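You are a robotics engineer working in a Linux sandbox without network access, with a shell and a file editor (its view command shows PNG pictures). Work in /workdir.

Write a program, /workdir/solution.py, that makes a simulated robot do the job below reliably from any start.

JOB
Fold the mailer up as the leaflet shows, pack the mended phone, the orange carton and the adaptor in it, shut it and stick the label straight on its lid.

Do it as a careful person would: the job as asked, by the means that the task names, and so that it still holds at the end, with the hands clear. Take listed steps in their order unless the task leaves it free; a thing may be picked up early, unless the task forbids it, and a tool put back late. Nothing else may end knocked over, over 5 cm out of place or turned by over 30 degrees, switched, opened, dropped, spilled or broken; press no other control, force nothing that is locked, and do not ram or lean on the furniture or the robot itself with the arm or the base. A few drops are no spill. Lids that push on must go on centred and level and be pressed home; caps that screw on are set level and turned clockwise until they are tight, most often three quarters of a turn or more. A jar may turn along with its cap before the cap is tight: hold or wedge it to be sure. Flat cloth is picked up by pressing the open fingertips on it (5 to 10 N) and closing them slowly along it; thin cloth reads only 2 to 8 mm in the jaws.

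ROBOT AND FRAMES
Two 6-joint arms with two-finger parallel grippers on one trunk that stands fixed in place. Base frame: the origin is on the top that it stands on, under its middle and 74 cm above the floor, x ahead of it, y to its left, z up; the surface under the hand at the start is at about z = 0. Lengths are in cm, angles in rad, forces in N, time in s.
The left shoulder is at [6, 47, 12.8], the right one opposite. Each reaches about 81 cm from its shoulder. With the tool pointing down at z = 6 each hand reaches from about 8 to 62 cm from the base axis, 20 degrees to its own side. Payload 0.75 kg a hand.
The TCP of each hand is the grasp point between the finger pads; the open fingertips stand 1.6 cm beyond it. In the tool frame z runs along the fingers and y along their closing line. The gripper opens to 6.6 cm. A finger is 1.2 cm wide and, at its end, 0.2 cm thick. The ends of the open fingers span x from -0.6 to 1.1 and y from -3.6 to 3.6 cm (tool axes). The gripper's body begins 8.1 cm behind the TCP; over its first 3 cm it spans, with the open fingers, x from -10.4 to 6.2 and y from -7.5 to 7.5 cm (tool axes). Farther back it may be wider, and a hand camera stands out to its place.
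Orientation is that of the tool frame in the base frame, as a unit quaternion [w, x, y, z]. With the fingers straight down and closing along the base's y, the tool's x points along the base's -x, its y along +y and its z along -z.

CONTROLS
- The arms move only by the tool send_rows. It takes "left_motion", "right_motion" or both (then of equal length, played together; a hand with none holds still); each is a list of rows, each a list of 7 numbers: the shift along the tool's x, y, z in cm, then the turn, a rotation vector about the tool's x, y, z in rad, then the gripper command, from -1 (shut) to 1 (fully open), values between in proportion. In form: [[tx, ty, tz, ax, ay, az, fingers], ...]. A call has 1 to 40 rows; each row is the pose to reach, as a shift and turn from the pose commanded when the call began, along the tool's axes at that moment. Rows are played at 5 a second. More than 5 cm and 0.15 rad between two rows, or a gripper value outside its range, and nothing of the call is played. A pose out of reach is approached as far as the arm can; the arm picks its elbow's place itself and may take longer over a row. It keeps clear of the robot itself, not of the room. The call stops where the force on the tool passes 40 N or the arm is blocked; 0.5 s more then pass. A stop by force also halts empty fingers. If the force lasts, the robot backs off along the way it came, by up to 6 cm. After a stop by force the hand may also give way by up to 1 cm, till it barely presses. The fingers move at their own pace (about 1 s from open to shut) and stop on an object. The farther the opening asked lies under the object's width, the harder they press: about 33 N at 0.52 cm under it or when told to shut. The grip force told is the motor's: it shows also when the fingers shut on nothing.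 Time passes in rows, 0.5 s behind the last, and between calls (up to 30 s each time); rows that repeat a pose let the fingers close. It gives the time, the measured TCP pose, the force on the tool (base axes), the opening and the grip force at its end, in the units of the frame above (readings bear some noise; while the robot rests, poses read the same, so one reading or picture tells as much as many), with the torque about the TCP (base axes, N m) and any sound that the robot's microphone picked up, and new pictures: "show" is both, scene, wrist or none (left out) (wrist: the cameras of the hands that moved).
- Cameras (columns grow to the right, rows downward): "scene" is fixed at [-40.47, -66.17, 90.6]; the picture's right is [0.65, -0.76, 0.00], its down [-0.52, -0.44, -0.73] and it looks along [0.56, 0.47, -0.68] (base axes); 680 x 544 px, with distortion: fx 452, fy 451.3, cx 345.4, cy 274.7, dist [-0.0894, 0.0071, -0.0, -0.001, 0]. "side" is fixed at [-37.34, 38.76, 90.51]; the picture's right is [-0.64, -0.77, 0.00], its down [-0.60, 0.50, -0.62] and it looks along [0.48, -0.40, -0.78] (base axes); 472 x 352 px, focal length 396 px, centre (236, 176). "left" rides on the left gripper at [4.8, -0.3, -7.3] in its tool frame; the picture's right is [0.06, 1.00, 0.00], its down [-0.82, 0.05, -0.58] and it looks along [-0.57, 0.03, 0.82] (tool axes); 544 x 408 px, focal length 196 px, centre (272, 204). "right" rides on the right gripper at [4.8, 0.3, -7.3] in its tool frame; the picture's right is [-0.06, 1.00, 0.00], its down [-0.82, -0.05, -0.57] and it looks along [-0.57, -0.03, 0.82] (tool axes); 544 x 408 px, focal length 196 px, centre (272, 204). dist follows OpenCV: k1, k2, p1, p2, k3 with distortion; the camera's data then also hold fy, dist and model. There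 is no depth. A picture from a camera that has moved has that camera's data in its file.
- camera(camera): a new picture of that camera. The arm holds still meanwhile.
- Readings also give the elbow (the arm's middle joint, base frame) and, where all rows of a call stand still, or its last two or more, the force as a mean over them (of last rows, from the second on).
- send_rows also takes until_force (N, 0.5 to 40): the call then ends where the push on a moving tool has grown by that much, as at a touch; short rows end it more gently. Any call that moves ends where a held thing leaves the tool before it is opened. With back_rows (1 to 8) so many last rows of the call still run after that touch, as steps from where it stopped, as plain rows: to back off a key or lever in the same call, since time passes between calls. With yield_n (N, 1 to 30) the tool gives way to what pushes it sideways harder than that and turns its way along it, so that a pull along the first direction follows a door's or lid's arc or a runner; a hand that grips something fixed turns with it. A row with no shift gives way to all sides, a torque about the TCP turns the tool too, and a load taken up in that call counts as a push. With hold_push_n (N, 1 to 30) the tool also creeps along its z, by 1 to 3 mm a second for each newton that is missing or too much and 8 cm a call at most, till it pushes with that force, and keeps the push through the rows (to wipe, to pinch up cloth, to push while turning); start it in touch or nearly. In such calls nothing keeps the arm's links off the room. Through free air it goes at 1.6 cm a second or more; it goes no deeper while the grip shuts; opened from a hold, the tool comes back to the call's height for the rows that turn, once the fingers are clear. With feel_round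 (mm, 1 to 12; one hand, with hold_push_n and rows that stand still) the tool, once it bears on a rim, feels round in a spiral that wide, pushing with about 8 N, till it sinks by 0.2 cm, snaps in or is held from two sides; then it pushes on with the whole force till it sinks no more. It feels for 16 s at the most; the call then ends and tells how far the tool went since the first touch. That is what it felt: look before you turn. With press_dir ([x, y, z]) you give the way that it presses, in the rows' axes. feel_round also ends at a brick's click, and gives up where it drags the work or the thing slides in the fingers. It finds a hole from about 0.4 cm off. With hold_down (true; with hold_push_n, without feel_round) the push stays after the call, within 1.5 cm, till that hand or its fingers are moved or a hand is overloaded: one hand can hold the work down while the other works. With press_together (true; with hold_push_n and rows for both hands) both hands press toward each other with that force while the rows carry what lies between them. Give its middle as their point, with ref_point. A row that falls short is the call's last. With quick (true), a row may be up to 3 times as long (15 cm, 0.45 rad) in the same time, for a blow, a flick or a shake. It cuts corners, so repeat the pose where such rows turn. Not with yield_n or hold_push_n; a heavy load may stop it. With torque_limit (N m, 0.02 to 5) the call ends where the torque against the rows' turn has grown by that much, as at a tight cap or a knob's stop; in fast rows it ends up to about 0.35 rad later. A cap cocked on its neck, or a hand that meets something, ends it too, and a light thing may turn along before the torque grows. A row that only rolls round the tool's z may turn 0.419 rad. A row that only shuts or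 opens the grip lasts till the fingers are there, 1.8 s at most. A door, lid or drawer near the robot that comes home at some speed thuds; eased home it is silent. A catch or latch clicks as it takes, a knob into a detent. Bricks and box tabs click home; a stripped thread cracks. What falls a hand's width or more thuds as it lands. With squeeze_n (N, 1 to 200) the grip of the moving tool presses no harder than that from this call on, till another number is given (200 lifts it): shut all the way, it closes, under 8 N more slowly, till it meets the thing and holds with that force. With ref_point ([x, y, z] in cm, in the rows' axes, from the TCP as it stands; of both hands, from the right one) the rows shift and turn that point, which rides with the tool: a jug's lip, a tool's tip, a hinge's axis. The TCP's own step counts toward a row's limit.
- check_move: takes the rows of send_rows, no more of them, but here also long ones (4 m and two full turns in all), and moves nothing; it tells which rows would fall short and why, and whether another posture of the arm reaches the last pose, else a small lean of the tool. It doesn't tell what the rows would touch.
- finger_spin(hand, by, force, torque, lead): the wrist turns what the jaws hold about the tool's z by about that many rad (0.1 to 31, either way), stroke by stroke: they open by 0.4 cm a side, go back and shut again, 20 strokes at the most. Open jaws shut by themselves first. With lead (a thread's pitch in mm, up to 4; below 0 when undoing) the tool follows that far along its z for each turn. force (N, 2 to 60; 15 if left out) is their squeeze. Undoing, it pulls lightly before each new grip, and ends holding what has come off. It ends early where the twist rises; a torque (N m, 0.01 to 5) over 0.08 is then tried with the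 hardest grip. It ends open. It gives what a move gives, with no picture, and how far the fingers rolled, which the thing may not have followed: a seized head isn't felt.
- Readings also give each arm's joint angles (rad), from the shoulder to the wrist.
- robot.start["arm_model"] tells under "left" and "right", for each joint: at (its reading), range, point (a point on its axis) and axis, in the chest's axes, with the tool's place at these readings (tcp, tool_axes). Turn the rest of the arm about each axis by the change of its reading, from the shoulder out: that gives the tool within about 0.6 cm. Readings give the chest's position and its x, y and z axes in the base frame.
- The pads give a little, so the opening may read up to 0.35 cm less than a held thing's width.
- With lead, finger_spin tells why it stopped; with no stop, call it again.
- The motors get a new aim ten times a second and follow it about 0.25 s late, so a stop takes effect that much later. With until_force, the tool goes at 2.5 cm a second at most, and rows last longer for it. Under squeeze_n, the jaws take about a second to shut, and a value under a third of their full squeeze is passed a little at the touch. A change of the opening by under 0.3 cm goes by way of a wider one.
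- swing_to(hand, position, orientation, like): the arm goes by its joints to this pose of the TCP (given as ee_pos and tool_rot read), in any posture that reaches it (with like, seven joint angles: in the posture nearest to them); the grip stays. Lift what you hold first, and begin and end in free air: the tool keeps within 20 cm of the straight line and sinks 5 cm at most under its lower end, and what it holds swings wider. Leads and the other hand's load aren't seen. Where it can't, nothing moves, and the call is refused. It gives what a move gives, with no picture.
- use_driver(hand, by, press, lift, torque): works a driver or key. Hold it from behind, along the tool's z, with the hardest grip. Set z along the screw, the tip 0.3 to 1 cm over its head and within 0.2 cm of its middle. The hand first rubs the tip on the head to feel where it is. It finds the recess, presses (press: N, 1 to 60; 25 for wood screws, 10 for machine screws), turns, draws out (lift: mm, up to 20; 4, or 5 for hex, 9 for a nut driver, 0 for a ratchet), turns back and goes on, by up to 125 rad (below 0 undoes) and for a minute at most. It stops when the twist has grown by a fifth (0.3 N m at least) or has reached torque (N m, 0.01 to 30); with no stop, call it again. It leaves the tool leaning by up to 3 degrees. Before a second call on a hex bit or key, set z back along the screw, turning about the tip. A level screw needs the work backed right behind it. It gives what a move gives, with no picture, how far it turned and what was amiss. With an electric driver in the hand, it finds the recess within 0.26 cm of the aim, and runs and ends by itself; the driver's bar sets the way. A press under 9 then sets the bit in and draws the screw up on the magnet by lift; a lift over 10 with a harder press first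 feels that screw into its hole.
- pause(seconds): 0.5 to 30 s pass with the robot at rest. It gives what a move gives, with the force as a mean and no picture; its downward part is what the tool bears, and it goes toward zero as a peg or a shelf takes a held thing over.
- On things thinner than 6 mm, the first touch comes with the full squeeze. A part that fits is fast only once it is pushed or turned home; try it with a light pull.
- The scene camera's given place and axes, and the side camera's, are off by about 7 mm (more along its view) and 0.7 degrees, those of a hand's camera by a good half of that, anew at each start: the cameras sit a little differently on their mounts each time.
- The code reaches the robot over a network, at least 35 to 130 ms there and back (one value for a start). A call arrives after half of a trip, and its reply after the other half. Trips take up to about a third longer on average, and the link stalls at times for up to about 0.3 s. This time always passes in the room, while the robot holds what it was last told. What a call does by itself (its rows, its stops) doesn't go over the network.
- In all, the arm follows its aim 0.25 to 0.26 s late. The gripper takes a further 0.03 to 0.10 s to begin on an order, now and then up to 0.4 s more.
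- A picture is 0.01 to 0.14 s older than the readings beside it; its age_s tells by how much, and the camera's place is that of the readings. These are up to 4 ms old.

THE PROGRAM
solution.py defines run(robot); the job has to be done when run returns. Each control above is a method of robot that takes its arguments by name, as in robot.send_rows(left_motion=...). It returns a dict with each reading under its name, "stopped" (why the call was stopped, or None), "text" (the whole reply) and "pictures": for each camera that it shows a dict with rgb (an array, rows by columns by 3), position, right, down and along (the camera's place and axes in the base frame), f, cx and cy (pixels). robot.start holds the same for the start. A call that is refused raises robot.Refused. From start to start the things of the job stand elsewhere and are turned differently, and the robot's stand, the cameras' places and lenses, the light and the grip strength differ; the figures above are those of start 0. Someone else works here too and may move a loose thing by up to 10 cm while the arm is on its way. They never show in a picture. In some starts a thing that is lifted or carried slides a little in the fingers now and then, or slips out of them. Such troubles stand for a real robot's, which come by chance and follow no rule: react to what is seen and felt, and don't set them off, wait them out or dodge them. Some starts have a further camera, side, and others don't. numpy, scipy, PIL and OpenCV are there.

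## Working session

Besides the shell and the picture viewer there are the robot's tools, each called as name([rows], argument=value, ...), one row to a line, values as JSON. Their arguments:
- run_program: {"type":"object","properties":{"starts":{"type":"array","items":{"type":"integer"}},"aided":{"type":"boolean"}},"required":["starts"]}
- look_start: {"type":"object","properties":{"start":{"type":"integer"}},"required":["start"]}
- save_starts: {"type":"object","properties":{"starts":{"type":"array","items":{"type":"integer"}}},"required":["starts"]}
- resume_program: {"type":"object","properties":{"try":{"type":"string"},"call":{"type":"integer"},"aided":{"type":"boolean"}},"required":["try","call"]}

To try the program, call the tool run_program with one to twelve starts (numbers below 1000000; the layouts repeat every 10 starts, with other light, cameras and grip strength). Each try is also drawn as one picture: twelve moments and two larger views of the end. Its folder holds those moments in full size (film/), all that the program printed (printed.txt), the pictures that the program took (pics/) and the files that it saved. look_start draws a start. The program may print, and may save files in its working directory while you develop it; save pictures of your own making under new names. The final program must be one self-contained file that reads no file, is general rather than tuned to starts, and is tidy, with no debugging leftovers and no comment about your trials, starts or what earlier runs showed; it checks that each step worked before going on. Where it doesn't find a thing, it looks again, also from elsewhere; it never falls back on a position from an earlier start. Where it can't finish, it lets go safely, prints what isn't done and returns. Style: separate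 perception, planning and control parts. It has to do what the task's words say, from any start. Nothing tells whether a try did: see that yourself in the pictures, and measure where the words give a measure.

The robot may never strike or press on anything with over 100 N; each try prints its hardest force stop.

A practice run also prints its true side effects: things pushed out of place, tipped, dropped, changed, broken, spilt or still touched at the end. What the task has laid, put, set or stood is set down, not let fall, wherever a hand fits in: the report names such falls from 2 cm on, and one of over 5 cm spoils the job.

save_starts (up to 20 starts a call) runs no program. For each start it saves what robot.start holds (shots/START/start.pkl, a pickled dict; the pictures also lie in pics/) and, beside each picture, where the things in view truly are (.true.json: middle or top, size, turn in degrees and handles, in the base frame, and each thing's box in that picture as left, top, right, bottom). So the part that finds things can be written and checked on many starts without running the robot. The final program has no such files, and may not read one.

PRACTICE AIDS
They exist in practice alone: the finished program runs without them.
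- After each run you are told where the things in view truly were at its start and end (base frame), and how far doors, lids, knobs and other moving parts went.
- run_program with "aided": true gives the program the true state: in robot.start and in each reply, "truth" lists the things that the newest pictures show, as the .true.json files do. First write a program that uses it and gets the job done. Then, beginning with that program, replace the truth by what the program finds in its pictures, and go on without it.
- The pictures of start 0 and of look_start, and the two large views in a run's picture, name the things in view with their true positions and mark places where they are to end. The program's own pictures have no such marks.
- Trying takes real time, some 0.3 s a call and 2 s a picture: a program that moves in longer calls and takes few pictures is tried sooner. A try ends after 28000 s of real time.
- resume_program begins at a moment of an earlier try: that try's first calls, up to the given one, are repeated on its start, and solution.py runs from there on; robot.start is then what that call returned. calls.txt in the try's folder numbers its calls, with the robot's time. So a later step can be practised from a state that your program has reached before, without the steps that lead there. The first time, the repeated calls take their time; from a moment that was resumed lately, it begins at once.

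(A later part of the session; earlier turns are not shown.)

```bash
cd /workdir; ls; cmp solution.py final_v3.py && echo same; ls runs | tail -15; ls runs/135_start400; tail -30 runs/135_start400/printed.txt; tail -40 runs/135_start400/calls.txt
```

```text
an1.py
an2.py
an3.py
an4.py
an5.py
an6.py
an7.py
an8.py
dev
dry.py
edit.py
final_v1.py
final_v2.py
final_v3.py
geo.py
lay.py
mk.sh
mkfinal.sh
mkj.sh
mont.py
mt.py
off.py
offv.py
pics
rect0.py
runs
rv.py
shots
show.py
show_truth.py
sn.py
solution.py
src
src_old
src_v2
src_v3
src_v4
start0
t1.py
unused.py
same
133_start342
133_start347
133_start352
133_start358
134_start302
135_start400
135_start401
135_start402
135_start403
135_start404
135_start405
135_start406
135_start407
135_start408
135_start409
calls.txt
film
film.png
pics
printed.txt
solution.py
pack the adaptor: a move ended early: stopped in row 1 (left hand): the held thing left the tool; the commanded pose is now the measured one.
take the label: not yet as it should be.
take the label: not yet as it should be.
take the label: too little of the label overhangs its feeder.
take the label: too little of the label overhangs its feeder.
Given up, as 4 tries did not do it. Not done: take the label; lay the label on the lid; stick the label down, straight.
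564 797.5 s send_rows
565 798.9 s send_rows
566 800.1 s send_rows
567 801.4 s send_rows
568 802.8 s send_rows
569 804.7 s send_rows
570 804.8 s camera
571 804.9 s camera
572 805.0 s camera
573 805.1 s camera
574 808.9 s send_rows
575 809.0 s camera
576 810.1 s send_rows
577 811.5 s send_rows
578 812.8 s send_rows
579 814.0 s send_rows
580 815.4 s send_rows
581 817.3 s send_rows
582 817.4 s camera
583 817.5 s camera
584 817.6 s camera
585 817.7 s camera
586 821.4 s send_rows
587 821.6 s camera
588 822.6 s send_rows
589 824.1 s send_rows
590 825.3 s send_rows
591 826.4 s send_rows
592 827.8 s send_rows
593 829.9 s send_rows
594 830.0 s camera
595 830.1 s camera
596 830.2 s camera
597 830.4 s camera
598 832.8 s send_rows
599 834.3 s send_rows
600 835.5 s send_rows
601 836.5 s send_rows
602 838.0 s send_rows
603 839.2 s send_rows
```

```bash
cd /workdir; ls runs/135_start400/pics | grep png | tail -40; cat mt.py; grep -n "def take_label" -A75 src/50_job.py
```

```text
519_left.png
521_left.png
526_scene.png
527_side.png
528_left.png
529_right.png
535_scene.png
536_side.png
537_left.png
538_right.png
540_scene.png
541_side.png
542_left.png
543_right.png
549_scene.png
550_side.png
551_left.png
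552_right.png
554_right.png
566_right.png
573_scene.png
574_side.png
575_left.png
576_right.png
578_right.png
590_right.png
597_scene.png
598_side.png
599_left.png
600_right.png
602_right.png
609_scene.png
610_side.png
611_left.png
612_right.png
614_right.png
621_scene.png
622_side.png
623_left.png
624_right.png
import sys,cv2,numpy as np,glob
run,cols=sys.argv[1],int(sys.argv[2]); ims=[]
for n in sys.argv[3:]:
    f=glob.glob(f'/workdir/runs/{run}/pics/{n}*.png')[0]; im=cv2.resize(cv2.imread(f),(544,408)); cv2.putText(im,n,(5,20),0,.7,(0,255,255),2); ims.append(im)
while len(ims)%cols: ims.append(ims[0]*0)
cv2.imwrite('/workdir/pics/a.png',np.vstack([np.hstack(ims[i:i+cols]) for i in range(0,len(ims),cols)]))
680:    def take_label(self):
681-        """The front finger lifts the label's overhanging end, and the other one bends it up as they close on it."""
682-        hand = self.right
683-        at = partial(hand.moves.with_label, elevation=78)
684-        self.mailer.lock(back=91, lid=90, tuck=88, wingL=90, wingR=90, base=0)
685-        self.travel(hand, at(-5.2, 5, gap=FULL_OPENING), self.label)
686-        if not self.note_label(locate_label([self.rig.look(hand.name)], self.label)):
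687-            self.find_label()
688-            raise Failed("the label is not where it was")
689-        if self.feeder_edge is None:
690-            self.feeder_edge = self.label @ vec(OVERHANG - LABEL[0] / 2, 0, 0)
691-        if (self.label.inv() @ self.feeder_edge)[0] + LABEL[0] / 2 < 0.7:
692-            raise Failed("too little of the label overhangs its feeder")
693-        for x, z, gap in LABEL_FLIP:
694-            with suppress(OutOfReach):  # the feeder may stand close to the shoulder
695-                self.go(hand, *[at(x, z, gap=gap)] * 3, speed=2.5, frame=self.label)
696-        self.go(hand, *[at(x, z) for x, z in ((-1.6, 3), (-1, 5), (1, 7), (2, 10), (2, 14))], speed=3, frame=self.label)
697-        if locate_label([self.rig.look(hand.name)], self.label) is None:
698-            hand.load, self.label_taken = ball_row((0, 0, 1), (0, 0, 6), 3, 4), True
699-
700-    def lay_label(self):
701-        """Lays the far end on the lid first; the other hand dabs it down while this one lets go."""
702-        hand, helper = self.right, self.left
703-        self.park(helper)
704-        self.travel(hand, hand.moves.with_label(-1.6, LID_TOP + 8, 42))
705-        views = []
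706-        for waypoint in helper.moves.over_held_label():
707-            self.travel(helper, waypoint)
708-            views.append(self.rig.look(helper.name))
709-            held = len(views) > 1 and locate_held_label(views, hand.tip)
710-            if held:
711-                break
712-        else:
713-            raise Failed("the label is not to be seen in the fingers")
714-        self.observe()
715-        free, askew = held
716-
717-        def at(angle, back=0.0, rise=0.0, gap=0):
718-            pose, _ = hand.moves.with_label(LID_MIDDLE + LABEL[0] / 2 - free * cosd(angle) - back,
719-                                            LID_TOP + max(free * sind(angle), 0.7) + rise, 42, gap)
720-            return pose @ askew.inv(), gap
721-
722-        self.go(helper, helper.moves.dabbing(4, 2, 7))
723-        self.go(hand, at(42, rise=1), speed=3)
724-        hand.load, self.label_laid = NO_LOAD, True
725-        self.go(hand, *map(at, (42, 36, 25, 12, 5)), speed=3)
726-        self.dab(3, 0)
727-        out = LABEL[0] - free
728-        self.go(hand, at(5, gap=2), at(5, gap=2), at(5, out, gap=2), at(5, out + 1, 0.2, 2),
729-                at(5, out + 3.5, 1.3, 2), speed=3)
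730-        self.go(hand, at(5, out + 3.5, 7, 2))
731-        self.park(hand)
732-        self.draw_back(helper, 0, 1.5)
733-
734-    def press_label(self):
735-        self.travel(self.left, self.left.moves.dabbing(0, 0, 1.5))
736-        for u, v in ((0, 0), (-3.3, 2), (-3.3, -2), (0.5, -2), (3.8, -2), (3.8, 2), (0.5, 2)):
737-            self.dab(u, v)
738-        self.draw_back(self.left, 8, 2)
739-        self.stay(self.left, gap=FULL_OPENING)
740-        self.observe()
741-
742-    def label_sits(self):
743-        label = locate_stuck_label(list(self.views.values()), self.mailer.pose @ Pose((LID_MIDDLE, 0, LID_TOP)))
744-        return bool(label) and abs(label.yaw) < 8 and abs(label.p[0]) < 1.6 and abs(label.p[1]) < 3
745-
746-    def dab(self, u, v):
747-        hand, moves = self.left, self.left.moves
748-        hand.push = np.zeros(3)
749-        self.go(hand, raised((self.mailer.pose.inv() @ hand.goal, 0), 1.2), moves.dabbing(u, v, 1.5))
750-        self.go(hand, moves.dabbing(u, v, 0.25), speed=3)
751-        self.stay(hand, push=-8 * EZ)
752-
753-
754-def run(robot):
755-    job = Job(robot)
```

View /workdir/runs/135_start400/film.png

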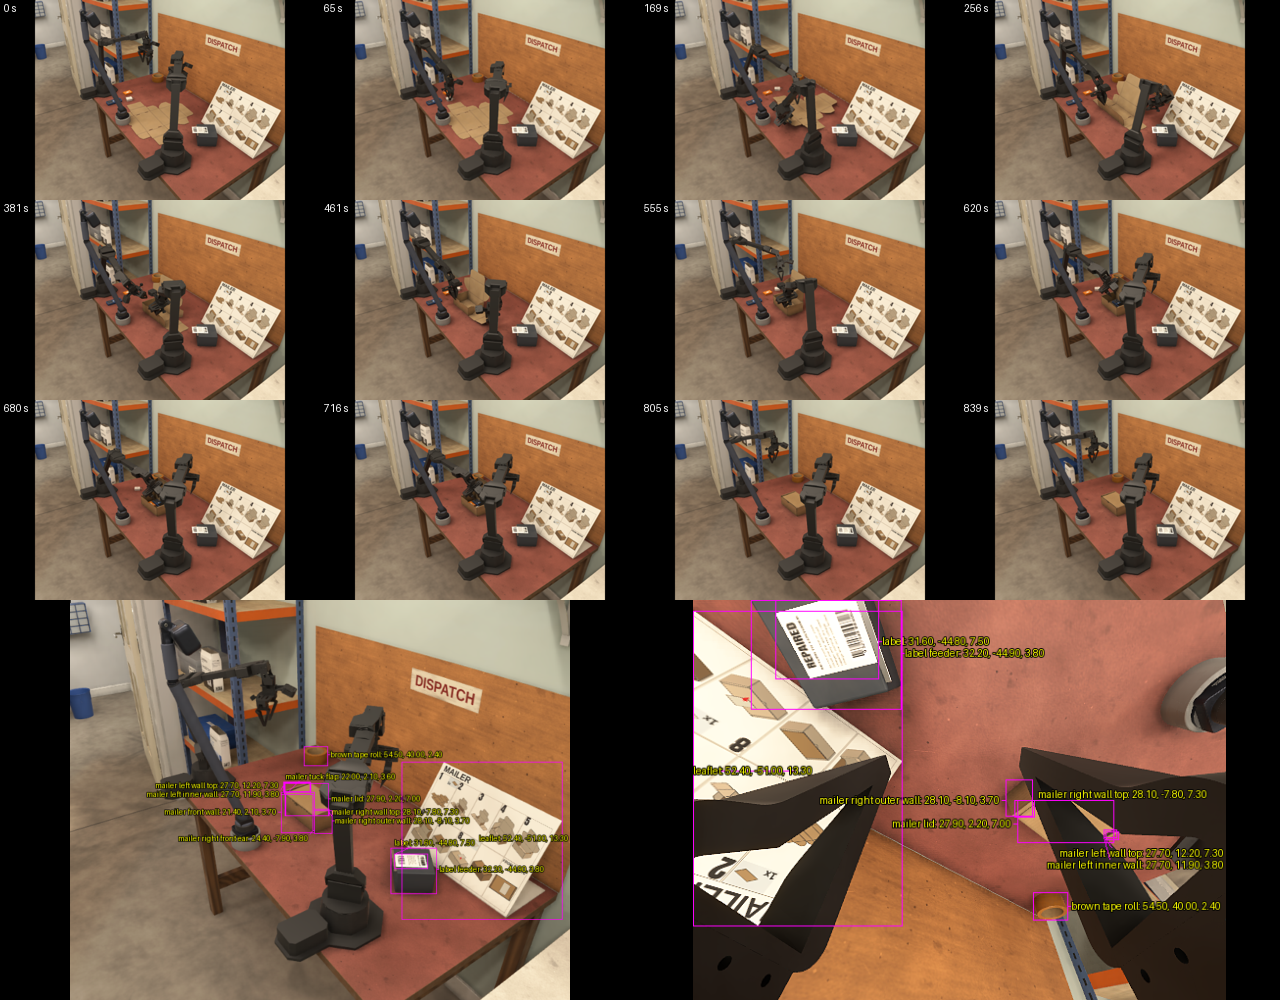

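```bash
cd /workdir; python mt.py 135_start400 3 554_r 566_r 578_r 590_r 602_r 573_s; grep -n "LABEL_FLIP" -B3 -A6 src/35_moves.py; grep -n "def with_label" -A14 src/35_moves.py; cat /tmp/e2.py; cat mkj.sh
```

```text
75-LID_HOME = [(15, 3.5, 15, 10), (8, 3, 8, 5), (0, 3, 0, 0)]
76-LID_TOP, LID_MIDDLE = 7.15, 0.2
77-# (x and z of the front finger in the label's frame, opening)
78:LABEL_FLIP = [(-5, 0, 6.6), (-4.7, -1, 6.6), (-3.95, -1.15, 6.6), (-3.85, -0.5, 6.6), (-3.65, 0.1, 6.6),
79-              (-3.6, 0.3, 4), (-3.55, 0.4, 3), (-3.35, 0.55, 2), (-2.85, 0.75, 1), (-2.2, 1, 0)]
80-
81-
82-class Moves:
83-    """Waypoints for one hand. The figures are the left hand's; for the right hand they are mirrored."""
84-
232:    def with_label(self, x, z, elevation, gap=0):
233-        """The fingers point along x and down; the rear or lower one is at (x, z)."""
234-        axes = tool_axes(vec(cosd(elevation), 0, -sind(elevation)), self.outward)
235-        return finger_at(vec(x, 0, z), axes, gap, -EX)
236-
237-    def over_held_label(self):
238-        return [self.at(10, 2, LID_TOP + 7, (0, 0, 15), FULL_OPENING)] + [
239-            self.dabbing(u, v, height, FULL_OPENING) for u, v, height in ((4, 2.5, 7), (6, 6, 9), (2, 7, 11))]
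240-
241-    def dabbing(self, u, v=0.0, height=0.0, gap=0):
242-        return self.at(u, v, LID_TOP + height, (60, 30, 150), gap)
243-
244-
245-# ---- where the mailer is worked on ----
246-
LOUD=False
def run(robot):
    wrap_perception(); _note(robot.start); job=Job(Spy(robot)); JOB[0]=job; FIRST[0]=robot.start
    job.attempt(*job.steps()[0]); job.park(job.right); mark(1)
    s=int(os.getcwd().split('start')[-1].split('/')[0]) if 'start' in os.getcwd() else int(abs(robot.start['right_ee_pos'][0])*100)
    dx,dz=OFFS[(s//10)%len(OFFS)]
    real=job.note_label; C=[0]
    def noted(label):
        if label: C[0]=label.inv()@vec(*TRUTH['label']['centre'])
        return real(label and label@Pose((dx,0,dz)))
    job.note_label=noted
    job.take_label()
    T=TRUTH['label']; _print(os.getcwd()[-14:],'offset',dx,dz,'true at',C[0],'taken',job.label_taken,'in hand',job.right.tip.inv()@vec(*T['centre']),'tilt',T['tilt'],T['foot_top_z'],'on feeder',job.label.inv()@vec(*T['centre']))
OFFS=[(-0.45,0),(0.45,0),(0.3,0.35),(0.3,-0.3),(-0.3,0.35),(-0.3,-0.3)]
#!/bin/sh
# usage: ./mkj.sh 'python statements'   (development build)
cd /workdir; cat src/[0-5]*.py dev/stub.py > solution.py; printf '%s\n' "$1" >> solution.py; python3 -m pyflakes solution.py 2>/dev/null; python3 -c "exec(open('solution.py').read())"
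```

View /workdir/pics/a.png

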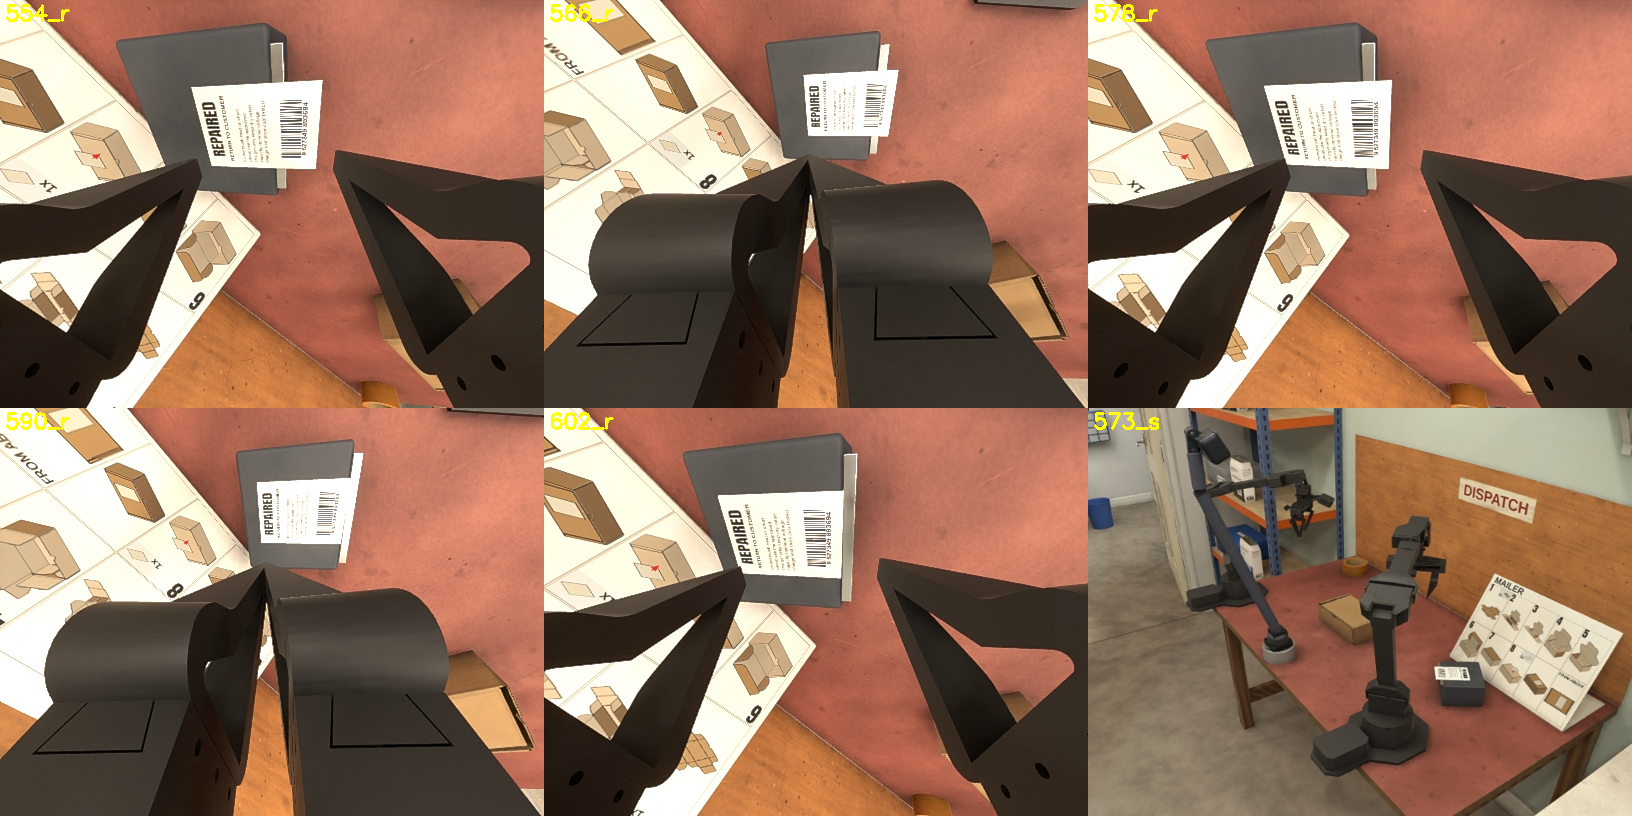

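```bash
cd /workdir; cat dev/stub.py; cat /tmp/e.py; sed -n 520,560p runs/135_start400/calls.txt | tr '\n' ';'; cat sn.py
```

```text
# ---------------- development harness ----------------
DEBUG=[]
import pickle, time, os, sys, traceback, copy
np.set_printoptions(precision=2, suppress=True, linewidth=200)
_print=print; LOUD=False
def print(*a,**k):
    text=' '.join(map(str,a))
    with open('log.txt','a') as f: f.write(text+k.get('end','\n'))
    if LOUD or not text.startswith(('  ','##')): _print(*a,**k)
TRUTH={}; T0=time.time(); CALLS=[0]; NOW={}; CLOCK=[0]; SEEN={}
SHORT={'mailer lid':'lid','mailer tuck flap':'tuck','mailer back wall':'back','mailer front wall':'front'}
for _s,_n in(('left','L'),('right','R')):
    for _a,_b in(('lid wing','wing'),('back ear','backear'),('front ear','frontear'),('inner wall','inner'),('outer wall','outer'),('wall top','top')): SHORT[f'mailer {_s} {_a}']=_b+_n
LONG={'phone':'mended phone','carton':'orange carton','adaptor':'adaptor'}
PREV=[None]
def _note(reply):
    CLOCK[0]=reply.get('clock',CLOCK[0])
    odd=[l for l in reply['text'].split('\n') if l and not l.startswith(('taken','clock','left_','right_','chest','left joints allow','right joints allow','stops so far'))]
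    if odd and CALLS[0]: print('   >> call',CALLS[0],' | '.join(odd)[:200],*([PREV[0],'->',[reply.get(h+'_wrist_force') for h in HANDS]] if reply.get('stopped') else []))
    if 'left_wrist_force' in reply: PREV[0]=[reply.get(h+'_wrist_force') for h in HANDS]
    for t in reply.get('truth') or []:
        TRUTH[t['name']]=t; SEEN[t['name']]=CALLS[0]
        if 'now' in t: NOW[SHORT[t['name']]]=t['now']
class Spy:
    def __init__(s,r): s._r=r; s.start=r.start; s.Refused=r.Refused
    def __getattr__(s,n):
        f=getattr(s._r,n)
        def g(**kw):
            r=f(**kw); CALLS[0]+=1; _note(r); return r
        return g
def true_mailer():
    t=TRUTH['mailer']; tilt=t['tilt']; yaw=t['yaw']+90; c=vec(*t['centre'])
    base=float(np.degrees(np.arcsin(np.clip((c[2]-.15)/6.15,0,1)))) if tilt>2 else 0
    return flat_pose(*(c[:2]-6.15*(1-cosd(base))*vec(cosd(yaw),sind(yaw))),yaw),{**NOW,'base':base}
def true_item(n): t=TRUTH[LONG[n]]; return Block.standing(*t['centre'][:2],t['yaw']+90,ITEMS[n])
def true_label():
    t=TRUTH['label']; F=flat_pose(*t['centre'][:2],t['yaw']+90,7.5)
    return F@Pose((-(4.5-t['size'][1]/2),0,0)) if t['size'][1]<8.5 else F
def fmt(a): return ' '.join(f'{k}={v:.0f}' for k,v in a.items() if abs(v)>1.5)
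def plain(o):
    if isinstance(o,Pose): return ('@Pose',o.p,o.R)
    if isinstance(o,Block): return ('@Block',plain(o.pose),o.size)
    if isinstance(o,Hand): return ('@Hand',o.name)
    if isinstance(o,View): return ('@View',dict(name=o.name,png=cv2.imencode('.png',o.rgb)[1],pose=plain(o.pose),focal=o.focal,centre=o.centre,dist=o.dist,joints=o.joints,opening=o.opening))
    if isinstance(o,dict): return {k:plain(v) for k,v in o.items()}
    if isinstance(o,(list,tuple,set)): return type(o)(plain(v) for v in o)
    return o
def unplain(o,hands=None):
    if isinstance(o,tuple) and o and isinstance(o[0],str) and o[0][0]=='@':
        if o[0]=='@Pose': return Pose(o[1],o[2])
        if o[0]=='@Block': return Block(unplain(o[1]),o[2])
        if o[0]=='@Hand': return hands[o[1]]
        d=o[1]; P=unplain(d['pose'])
        v=View(dict(rgb=cv2.imdecode(d['png'],1),position=P.p,right=P.R[:,0],down=P.R[:,1],along=P.R[:,2],f=d['focal'][0],fy=d['focal'][1],cx=d['centre'][0]+.5,cy=d['centre'][1]+.5,dist=d['dist']),d['name'])
        v.joints,v.opening=d['joints'],d['opening']; return v
    if isinstance(o,dict): return {k:unplain(v,hands) for k,v in o.items()}
    if isinstance(o,(list,tuple,set)): return type(o)(unplain(v,hands) for v in o)
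    return o
JOB=[None]; STEP=['']
def dump(kind,**d):
    j=JOB[0]
    pickle.dump(plain(dict(d,kind=kind,step=STEP[0],truth=dict(TRUTH),now=dict(NOW),age={k:CALLS[0]-c for k,c in SEEN.items()},mailer=dict(j.mailer.__dict__),blocks=j.blocks,
        tips={n:h.tip for n,h in j.rig.hands.items()},values={n:h.model.values for n,h in j.rig.hands.items()})),open(f'obs_{CALLS[0]:04d}_{kind}.pkl','wb'))
def save_state(job,number,first):
    S=dict(number=number,calls=CALLS[0],start=first,now=dict(NOW),truth=dict(TRUTH),seen=dict(SEEN),mailer=job.mailer.__dict__,fixed=job.rig.fixed_cameras,clicks=job.rig.clicks,
      job={k:v for k,v in job.__dict__.items() if k not in('rig','left','right','mailer','phases')},
      hands={n:dict({k:v for k,v in h.__dict__.items() if k not in('chain','model','moves')},values=h.model.values) for n,h in job.rig.hands.items()})
    pickle.dump(plain(S),open(f'state_{number:02d}.pkl','wb'))
def load_state(robot,path):
    S=pickle.load(open('/workdir/runs/'+path,'rb')); spy=Spy(robot); spy.start=S['start']; job=Job(spy); S=unplain(S,job.rig.hands)
    CALLS[0]=S['calls']; NOW.update(S['now']); TRUTH.update(S['truth']); SEEN.update(S['seen']); job.__dict__.update(S['job']); job.mailer.__dict__.update(S['mailer'])
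    job.rig.fixed_cameras,job.rig.clicks=S['fixed'],S['clicks']
    for n,h in job.rig.hands.items(): h.model.values=S['hands'][n].pop('values'); h.__dict__.update(S['hands'][n])
    return job,S['number'],S['start']
RESUME=None; STOP=99; USE_TRUTH=set(); MAXFAIL=3
def wrap_perception():
    g=globals()
    for meth in('track','search'):
        def f(self,views,*a,_real=getattr(Mailer,meth,None),_n=meth,**k):
            dump(_n,views=views,args=a); msg=''; r=True
            if _real and 'mailer' not in USE_TRUTH: t=time.time(); r=_real(self,views,*a,**k); msg=f' [{_n[0]}{self.usual_misfit:.0f}]'
            if self.pose is None: return r
            if 'mailer' in TRUTH:
                P,A=true_mailer()
                if 'mailer' in USE_TRUTH: self.pose,self.angles=P,A
                else:
                    e=self.pose.minus(P); msg+=f' ERR {e[:2]} {np.degrees(e[5]):.1f} '+' '.join(f'{k}{self.angles.get(k,0)-v:+.0f}' for k,v in A.items() if abs(self.angles.get(k,0)-v)>5)
                print(f'  c{CALLS[0]} {P.p[:2]} {P.yaw:.0f} t{TRUTH["mailer"]["tilt"]}',fmt({k:v for k,v in A.items() if abs(v-LAST.get(k,0))>2.5}),msg); LAST.update({k:v for k,v in A.items() if abs(v-LAST.get(k,0))>2.5})
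            else: print(f'  c{CALLS[0]} {self.pose.p[:2]} {self.pose.yaw:.0f}',fmt({k:v for k,v in self.angles.items() if abs(v-LAST.get(k,0))>2.5}),msg); LAST.update({k:v for k,v in self.angles.items() if abs(v-LAST.get(k,0))>2.5})
            return r
        setattr(Mailer,meth,f)
    def item(name,views,mailer,*a,_real=g.get('locate_item')):
        dump('item'+name,views=views,args=a)
        if 'items' in USE_TRUTH: return true_item(name) if LONG[name] in TRUTH else None
        r=_real(name,views,mailer,*a); t=true_item(name) if LONG[name] in TRUTH else None
        print('  ',name,None if r is None else (r.pose.p.round(1),round(r.pose.yaw)),'' if t is None or r is None else f'ERR {(r.pose.p-t.pose.p)[:2]} {wrap(r.pose.yaw-t.pose.yaw,180):.0f}',np.array(DEBUG[-1])); return r
    def label(views,*a,_real=g.get('locate_label')):
        dump('label',views=views,args=a)
        if 'label' in USE_TRUTH: return true_label() if 'label' in TRUTH else None
        r=_real(views,*a); t=true_label() if 'label' in TRUTH else None
        print('   label',None if r is None else (r.p.round(1),round(r.yaw)),'' if t is None or r is None else f'ERR {(r.p-t.p)[:2]} {wrap(r.yaw-t.yaw):.0f}',np.array(DEBUG[-1])); return r
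    def held(view,tip,_real=g.get('locate_held_label')):
        dump('held',views=view,args=(tip,)); t=TRUTH.get('label'); T=None
        if t:
            c=tip.inv()@vec(*t['centre']); T=(c[2]+4.5,Pose((c[0],0,0)))
        if 'label' in USE_TRUTH: print('   held',T[0],T[1].p); return T if abs(c[1])<2 and 0<c[2]<5 else None
        r=_real(view,tip); print('   held',r and (r[0].round(1),r[1].p.round(1),np.degrees(logm(r[1].R)).round(0)),'TRUE',T and (T[0].round(1),T[1].p.round(1)),DEBUG[-1][0]); return r
    for n in('lies_in_box','locate_stuck_label','find_blank'):
        def f(*a,_real=g[n],_n=n):
            r=_real(*a); print('  ',_n,(r.p,round(r.yaw,1)) if isinstance(r,Pose) else r,np.array(DEBUG[-1])); return r
        g[n]=f
    g['locate_item'],g['locate_label'],g['locate_held_label']=item,label,held
LAST={}
def run(robot):
    wrap_perception()
    if RESUME: job,begin,first=load_state(robot,RESUME)
    else: _note(robot.start); job,begin,first=Job(Spy(robot)),0,robot.start
    JOB[0]=job; steps=job.steps(); FIRST[0]=first
    for number,step in list(enumerate(steps))[begin:STOP]:
        save_state(job,number,first); STEP[0]=step[0]; print(f'## {number} {step[0][:26]} c{CALLS[0]} {CLOCK[0]:.0f}s')
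        try: job.attempt(*step)
        except Failed as e: print('GIVEN UP',e); break
        except Exception: print(traceback.format_exc()); return
    else:
        save_state(job,number+1,first); print('END call',CALLS[0])
        if STOP>len(steps): job.finish()
    for n in list(LONG.values())+['label']:
        if n in TRUTH and job.mailer.pose: t=TRUTH[n]; print(n,(job.mailer.pose.inv()@vec(*t['centre'])).round(1),round(wrap(t['yaw']-job.mailer.pose.yaw,180)),t['tilt'],t['foot_top_z'],end='; ')

def brief(h,t,cams=('side',),keys=None):
    j=JOB[0]
    for c in cams:
        if c in j.rig.fixed_cameras or c in j.rig.hands: j.rig.look(c)
    P,A=true_mailer(); Bi=P.inv(); s=h.moves.suffix; e=(Bi@h.tip).minus(Bi@h.goal)
    print(f'  c{CALLS[0]}',t,'tip',(Bi@h.tip).p.round(1),'err',e[:3].round(1),'F',(Bi.R@h.force).round(0),'w',h.opening,
          ' '.join(f'{k[:6]}={A.get(k,0):.0f}' for k in keys or ('outer'+s,'top'+s,'inner'+s,'front','back')),P.p[:2].round(1),round(P.yaw,1),TRUTH['mailer']['tilt'],'clk',j.rig.clicks)
FIRST=[None]
def mark(n): save_state(JOB[0],n,FIRST[0]); print('mark',n,'call',CALLS[0])
EXP=None
_run=run
def run(robot):
    if not EXP: return _run(robot)
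    wrap_perception(); job,begin,FIRST[0]=load_state(robot,RESUME); JOB[0]=job
    try: EXP(job)
    except Exception: print(traceback.format_exc())

def _release(self,gap,_r=Job.release):
    P=true_mailer()[0] if 'mailer' in TRUTH else self.mailer.pose
    if DBG: self.rig.look('scene'); P=true_mailer()[0]; print('   release tip',(P.inv()@self.left.tip).p,'goal',(self.mailer.pose.inv()@self.left.goal).p,'box moved',(self.mailer.pose.inv()@P).p)
    _r(self,gap)
Job.release=_release; DBG=False

def snap(cams=('right',)):
    for c in cams:
        v=JOB[0].rig.look(c); cv2.imwrite(f'snap_{CALLS[0]:04d}_{c}.png',v.rgb[...,::-1])
def probe(job):
    hand=job.right
    for ang,off in ((-12,0),(0,0),(20,0),(-12,25),(0,-20)):
      for el in (78,84):
        at=partial(hand.moves.with_label,elevation=el); row=''
        for name,wp in (('down',at(-4.95,0.22-6.6*cosd(el),gap=6.6)),('half',at(-3.35,0.55,gap=2)),('shut',at(-2.15,1,gap=0))):
            lo,hi=13,21
            for k in range(5):
                d=(lo+hi)/2; F=flat_pose(6+d*cosd(ang),-47+d*sind(ang),ang+off,7.5); q=posture(hand.model,F@wp[0])
                ok=False
                if q is not None:
                    aim=hand.chain.forward(q-hand.chain.sag_and_play(q)[0]); rows=[]
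                    for A in (aim.shifted(8*EZ),aim):
                        st=hand.aim.inv()@A; rows.append([*st.p.tolist(),*logm(st.R).tolist(),2*wp[1]/6.6-1])
                    t=job.rig.robot.check_move(right_motion=rows)['text']; ok='short' not in t.replace('fall short','')
                    if k==0 and not row and el==78 and ang==-12 and not off: _print(t[:300])
                lo,hi=(lo,d) if ok else (d,hi)
            F=flat_pose(6+hi*cosd(ang),-47+hi*sind(ang),ang+off,7.5)
            row+=f' {name} d={hi:.2f} gap={Room({}).gaps(hand_balls(F@wp[0],wp[1]))["robot"]:.1f}'
        _print(ang,off,el,row)
def first(job):
    job.travel(job.right, job.right.moves.with_label(-5.2, 5, 78, FULL_OPENING), job.label); probe(job)
RESUME='131_start302/state_01.pkl'
EXP=first
520 733.8 s send_rows;521 735.6 s send_rows;522 735.7 s camera;523 735.8 s camera;524 736.0 s camera;525 736.1 s camera;526 738.7 s send_rows;527 738.9 s camera;528 742.2 s send_rows;529 743.8 s send_rows;530 745.2 s send_rows;531 746.7 s send_rows;532 748.1 s send_rows;533 749.7 s send_rows;534 751.0 s send_rows;535 752.2 s send_rows;536 753.4 s send_rows;537 754.6 s send_rows;538 760.5 s send_rows;539 760.6 s camera;540 761.8 s send_rows;541 763.2 s send_rows;542 766.3 s send_rows;543 767.5 s send_rows;544 768.9 s send_rows;545 770.6 s send_rows;546 770.7 s camera;547 770.9 s camera;548 771.0 s camera;549 771.1 s camera;550 774.5 s send_rows;551 774.6 s camera;552 777.9 s send_rows;553 779.5 s send_rows;554 781.0 s send_rows;555 782.4 s send_rows;556 783.8 s send_rows;557 785.5 s send_rows;558 786.7 s send_rows;559 788.0 s send_rows;560 789.2 s send_rows;import sys,cv2,numpy as np,glob
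rows=[]
for r in sys.argv[1:]:
    fs=sorted(glob.glob(f'/workdir/runs/{r}/snap_*'))
    rows+= [np.hstack([cv2.resize(cv2.imread(f)[20:260,130:410],None,fx=1.4,fy=1.4) for f in (fs+fs[-1:]*8)[k:k+4]]) for k in (0,4)]
cv2.imwrite('/workdir/pics/a.png',np.vstack(rows))
```

```bash
cd /workdir; cat src/40_control.py
```

```text
# =============================================================================
# Control
# =============================================================================

HANDS = {"left": 1, "right": -1}
ROW_TIME, LONGEST_STEP, WIDEST_TURN = 0.2, 4.8, 0.145
SLID_OFF = "left the tool"


def read_pose(reply, hand):
    w, x, y, z = reply[hand + "_tool_rot"]
    return Pose(reply[hand + "_ee_pos"], Rotation.from_quat([x, y, z, w]).as_matrix())


class Hand:
    """One arm: its model, its latest readings, what it was told and what is wanted of it."""

    def __init__(self, start, name):
        self.name, self.side, self.moves = name, HANDS[name], Moves(HANDS[name])
        self.chain = Chain(start, name)
        camera = View(start["pictures"][name], name).pose
        self.model = ArmModel(self.chain, read_pose(start, name).inv() @ camera)
        self.read(start)
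        self.accept_place()
        self.gap, self.load, self.push_depth = self.opening, NO_LOAD, 0.0

    def read(self, reply):
        self.read_tcp = read_pose(reply, self.name)
        self.joints = self.chain.inverse(self.read_tcp, np.array(reply[self.name + "_joint angles"])[JOINTS])
        self.force = vec(*reply[self.name + "_wrist_force"])
        self.opening = reply[self.name + "_opening"]

    def accept_place(self):
        """After a stop the robot aims at where it stood; from there it has sagged a little."""
        sag, play = self.chain.sag_and_play(self.joints)
        self.aim, self.aim_known = self.chain.forward(self.joints - np.clip(0, sag - play, sag + play)), False
        self.wanted, self.lean, self.push = self.joints.copy(), np.zeros(6), np.zeros(3)

    @property
    def tip(self):
        return self.model.tip(self.joints)

    @property
    def goal(self):
        return self.model.tip(self.wanted)

    def pinches_card(self):
        return 0.1 < self.opening < 0.7

    def balls(self):
        return arm_balls(self.model, self.joints, self.opening, self.load)

    def aim_for(self, joints):
        """The TCP pose to command so that the joints, with their sag and friction, get to these angles."""
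        step = joints - self.wanted
        self.lean = np.where(np.abs(step) > 3e-4, np.sign(step), self.lean)
        self.wanted = joints
        sag, play = self.chain.sag_and_play(joints)
        lead = self.chain.deflection(joints, self.push, self.push_depth)
        self.lean = np.where(np.abs(lead) > 0.2 * play, np.sign(lead), self.lean)
        return self.chain.forward(joints - sag + self.lean * play + lead)

    def solve(self, tip, seed):
        """Joint angles for a tip pose. At the end of a joint's range the tool may lean a little."""
        def error(joints):
            return self.model.tip(joints).minus(tip) * [1, 1, 1, 2, 2, 2]

        joints, (low, high) = self.model.joints_for(tip, seed), self.chain.limits.T + [[0.05], [-0.05]]
        if np.linalg.norm(error(np.clip(joints, low, high))) > 0.02:
            joints = least_squares(error, np.clip(seed, low, high), bounds=(low, high)).x
        if np.linalg.norm(error(joints)) > 0.25:
            raise Failed(f"the {self.name} hand cannot reach {tip.p.round(1)}")
        return joints

    def line(self, waypoints, speed):
        """Rows (joints, opening) along straight lines through waypoints (tip pose, opening)."""
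        rows, pose, joints, gap = [], self.goal, self.wanted, self.gap
        for end, end_gap in waypoints:
            delta = end.minus(pose)
            count = int(max(np.linalg.norm(delta[:3]) / min(speed * ROW_TIME, 3.0), np.linalg.norm(delta[3:]) / 0.1,
                            abs(end_gap - gap) / 1.4)) + 1
            for k in range(1, count + 1):
                joints = self.solve(pose.nudged(delta * k / count), joints)
                rows.append((joints, gap + (end_gap - gap) * k / count))
            pose, gap = end, end_gap
        return rows

    def through(self, route, gap, speed):
        """Rows along straight lines in joint space."""
        rows, joints = [], self.wanted
        for end in route:
            count = int(np.linalg.norm((end - joints) * JOINT_REACH) / (speed * ROW_TIME)) + 1
            rows += [(joints + (end - joints) * k / count, gap) for k in range(1, count + 1)]
            joints = end
        return rows


class Rig:
    """Both arms, the cameras and the microphone."""

    def __init__(self, robot):
        self.robot = robot
        self.hands = {name: Hand(robot.start, name) for name in HANDS}
        self.fixed_cameras = {name: None for name in robot.start["pictures"] if name not in HANDS}
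        self.clicks = 0

    def call(self, control, **arguments):
        try:
            reply = getattr(self.robot, control)(**arguments)
        except self.robot.Refused as refusal:
            self.give_in(f"{control} was refused: {refusal}")
        if control != "camera":
            for hand in self.hands.values():
                hand.read(reply)
        self.clicks += sum(line.count("click") for line in reply["text"].split("\n") if "heard" in line)
        return reply

    def look(self, name):
        view = View(self.call("camera", camera=name)["pictures"][name], name)
        if name in HANDS:
            hand = self.hands[name]
            view.joints, view.opening, view.pose = hand.joints, hand.opening, hand.model.camera(hand.joints)
        else:
            view.pose = self.fixed_cameras[name] or view.pose
        return view

    def look_all(self):
        return [self.look(name) for name in [*self.fixed_cameras, *self.hands]]

    def wait(self, seconds):
        self.call("pause", seconds=seconds)

    def swing(self, hand, tip):
        """Goes through free air by the joints; this also makes the commanded pose known."""
        joints = hand.model.joints_for(tip, hand.wanted)
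        stopped = self.set_aim(hand, hand.aim_for(joints), joints)
        if stopped:
            self.give_in(f"the {hand.name} hand was stopped: {stopped}")

    def set_aim(self, hand, aim, joints):
        """Commands a pose outright, where rows only tell steps. Gives why it was stopped, if it was."""
        x, y, z, w = Rotation.from_matrix(aim.R).as_quat().tolist()
        reply = self.call("swing_to", hand=hand.name, position=aim.p.tolist(), orientation=[w, x, y, z],
                          like=np.insert(joints, 2, 0.0).tolist())
        hand.aim, hand.aim_known = aim, not reply["stopped"]
        return reply["stopped"]

    def give_in(self, trouble, kind=Failed):
        """A stop makes both hands go slack."""
        for hand in self.hands.values():
            hand.accept_place()
        raise kind(trouble)

    def play(self, paths):
        """Plays rows (joints, opening) for one hand or both together."""
        for hand in paths:
            if not hand.aim_known:
                with suppress(Failed):
                    self.set_aim(hand, hand.aim, hand.joints)
        rows, last = [], {hand: hand.aim for hand in paths}
        for k in range(max(len(path) for path in paths.values())):
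            row = {hand: path[min(k, len(path) - 1)] for hand, path in paths.items()}
            aims = {hand: hand.aim_for(joints) for hand, (joints, _) in row.items()}
            steps = {hand: aims[hand].minus(last[hand]) for hand in paths}
            parts = 1 + int(max(max(np.linalg.norm(d[:3]) / LONGEST_STEP, np.linalg.norm(d[3:]) / WIDEST_TURN)
                                for d in steps.values()))
            rows += [{hand: (last[hand].nudged(steps[hand] * i / parts), row[hand][1]) for hand in paths}
                     for i in range(1, parts + 1)]
            last = aims
        while rows:
            rows = self.send(rows)

    def send(self, rows):
        """Sends the first of these rows {hand: (aim, opening)} and gives back those that are left."""
        motions = {}
        for hand in rows[0]:
            to_tool, motion = hand.aim.inv(), []
            for row in rows[:40]:
                hand.aim, hand.gap = row[hand]
                step, fingers = to_tool @ hand.aim, float(np.clip(2 * hand.gap / FULL_OPENING - 1, -1, 1))
                motion.append([*step.p.tolist(), *logm(step.R).tolist(), fingers])
            motions[hand.name + "_motion"] = motion
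        reply = self.call("send_rows", **motions)
        stopped = reply["stopped"]
        if not stopped and "out of reach" in reply["text"]:
            self.give_in("a pose was out of reach", OutOfReach)
        if not stopped:
            return rows[40:]
        if SLID_OFF in stopped and not any(len(hand.load) for hand in rows[0]):
            played = int(re.search(r"stopped in row (\d+)", reply["text"]).group(1))
            stopped = self.take_up({hand: aim for hand, (aim, _) in rows[played - 1].items()})
            if not stopped:
                return rows[played:]
        self.give_in(f"a move ended early: {stopped}")

    def take_up(self, aims):
        """A panel that slides off empty fingers is no reason to stop: both hands get their aims again."""
        aims = {**{hand: hand.aim for hand in self.hands.values() if hand not in aims}, **aims}
        for _ in range(5):
            stopped = next(filter(None, (self.set_aim(hand, aim, hand.joints) for hand, aim in aims.items())), None)
            if SLID_OFF not in (stopped or ""):
                break
        return stopped
```

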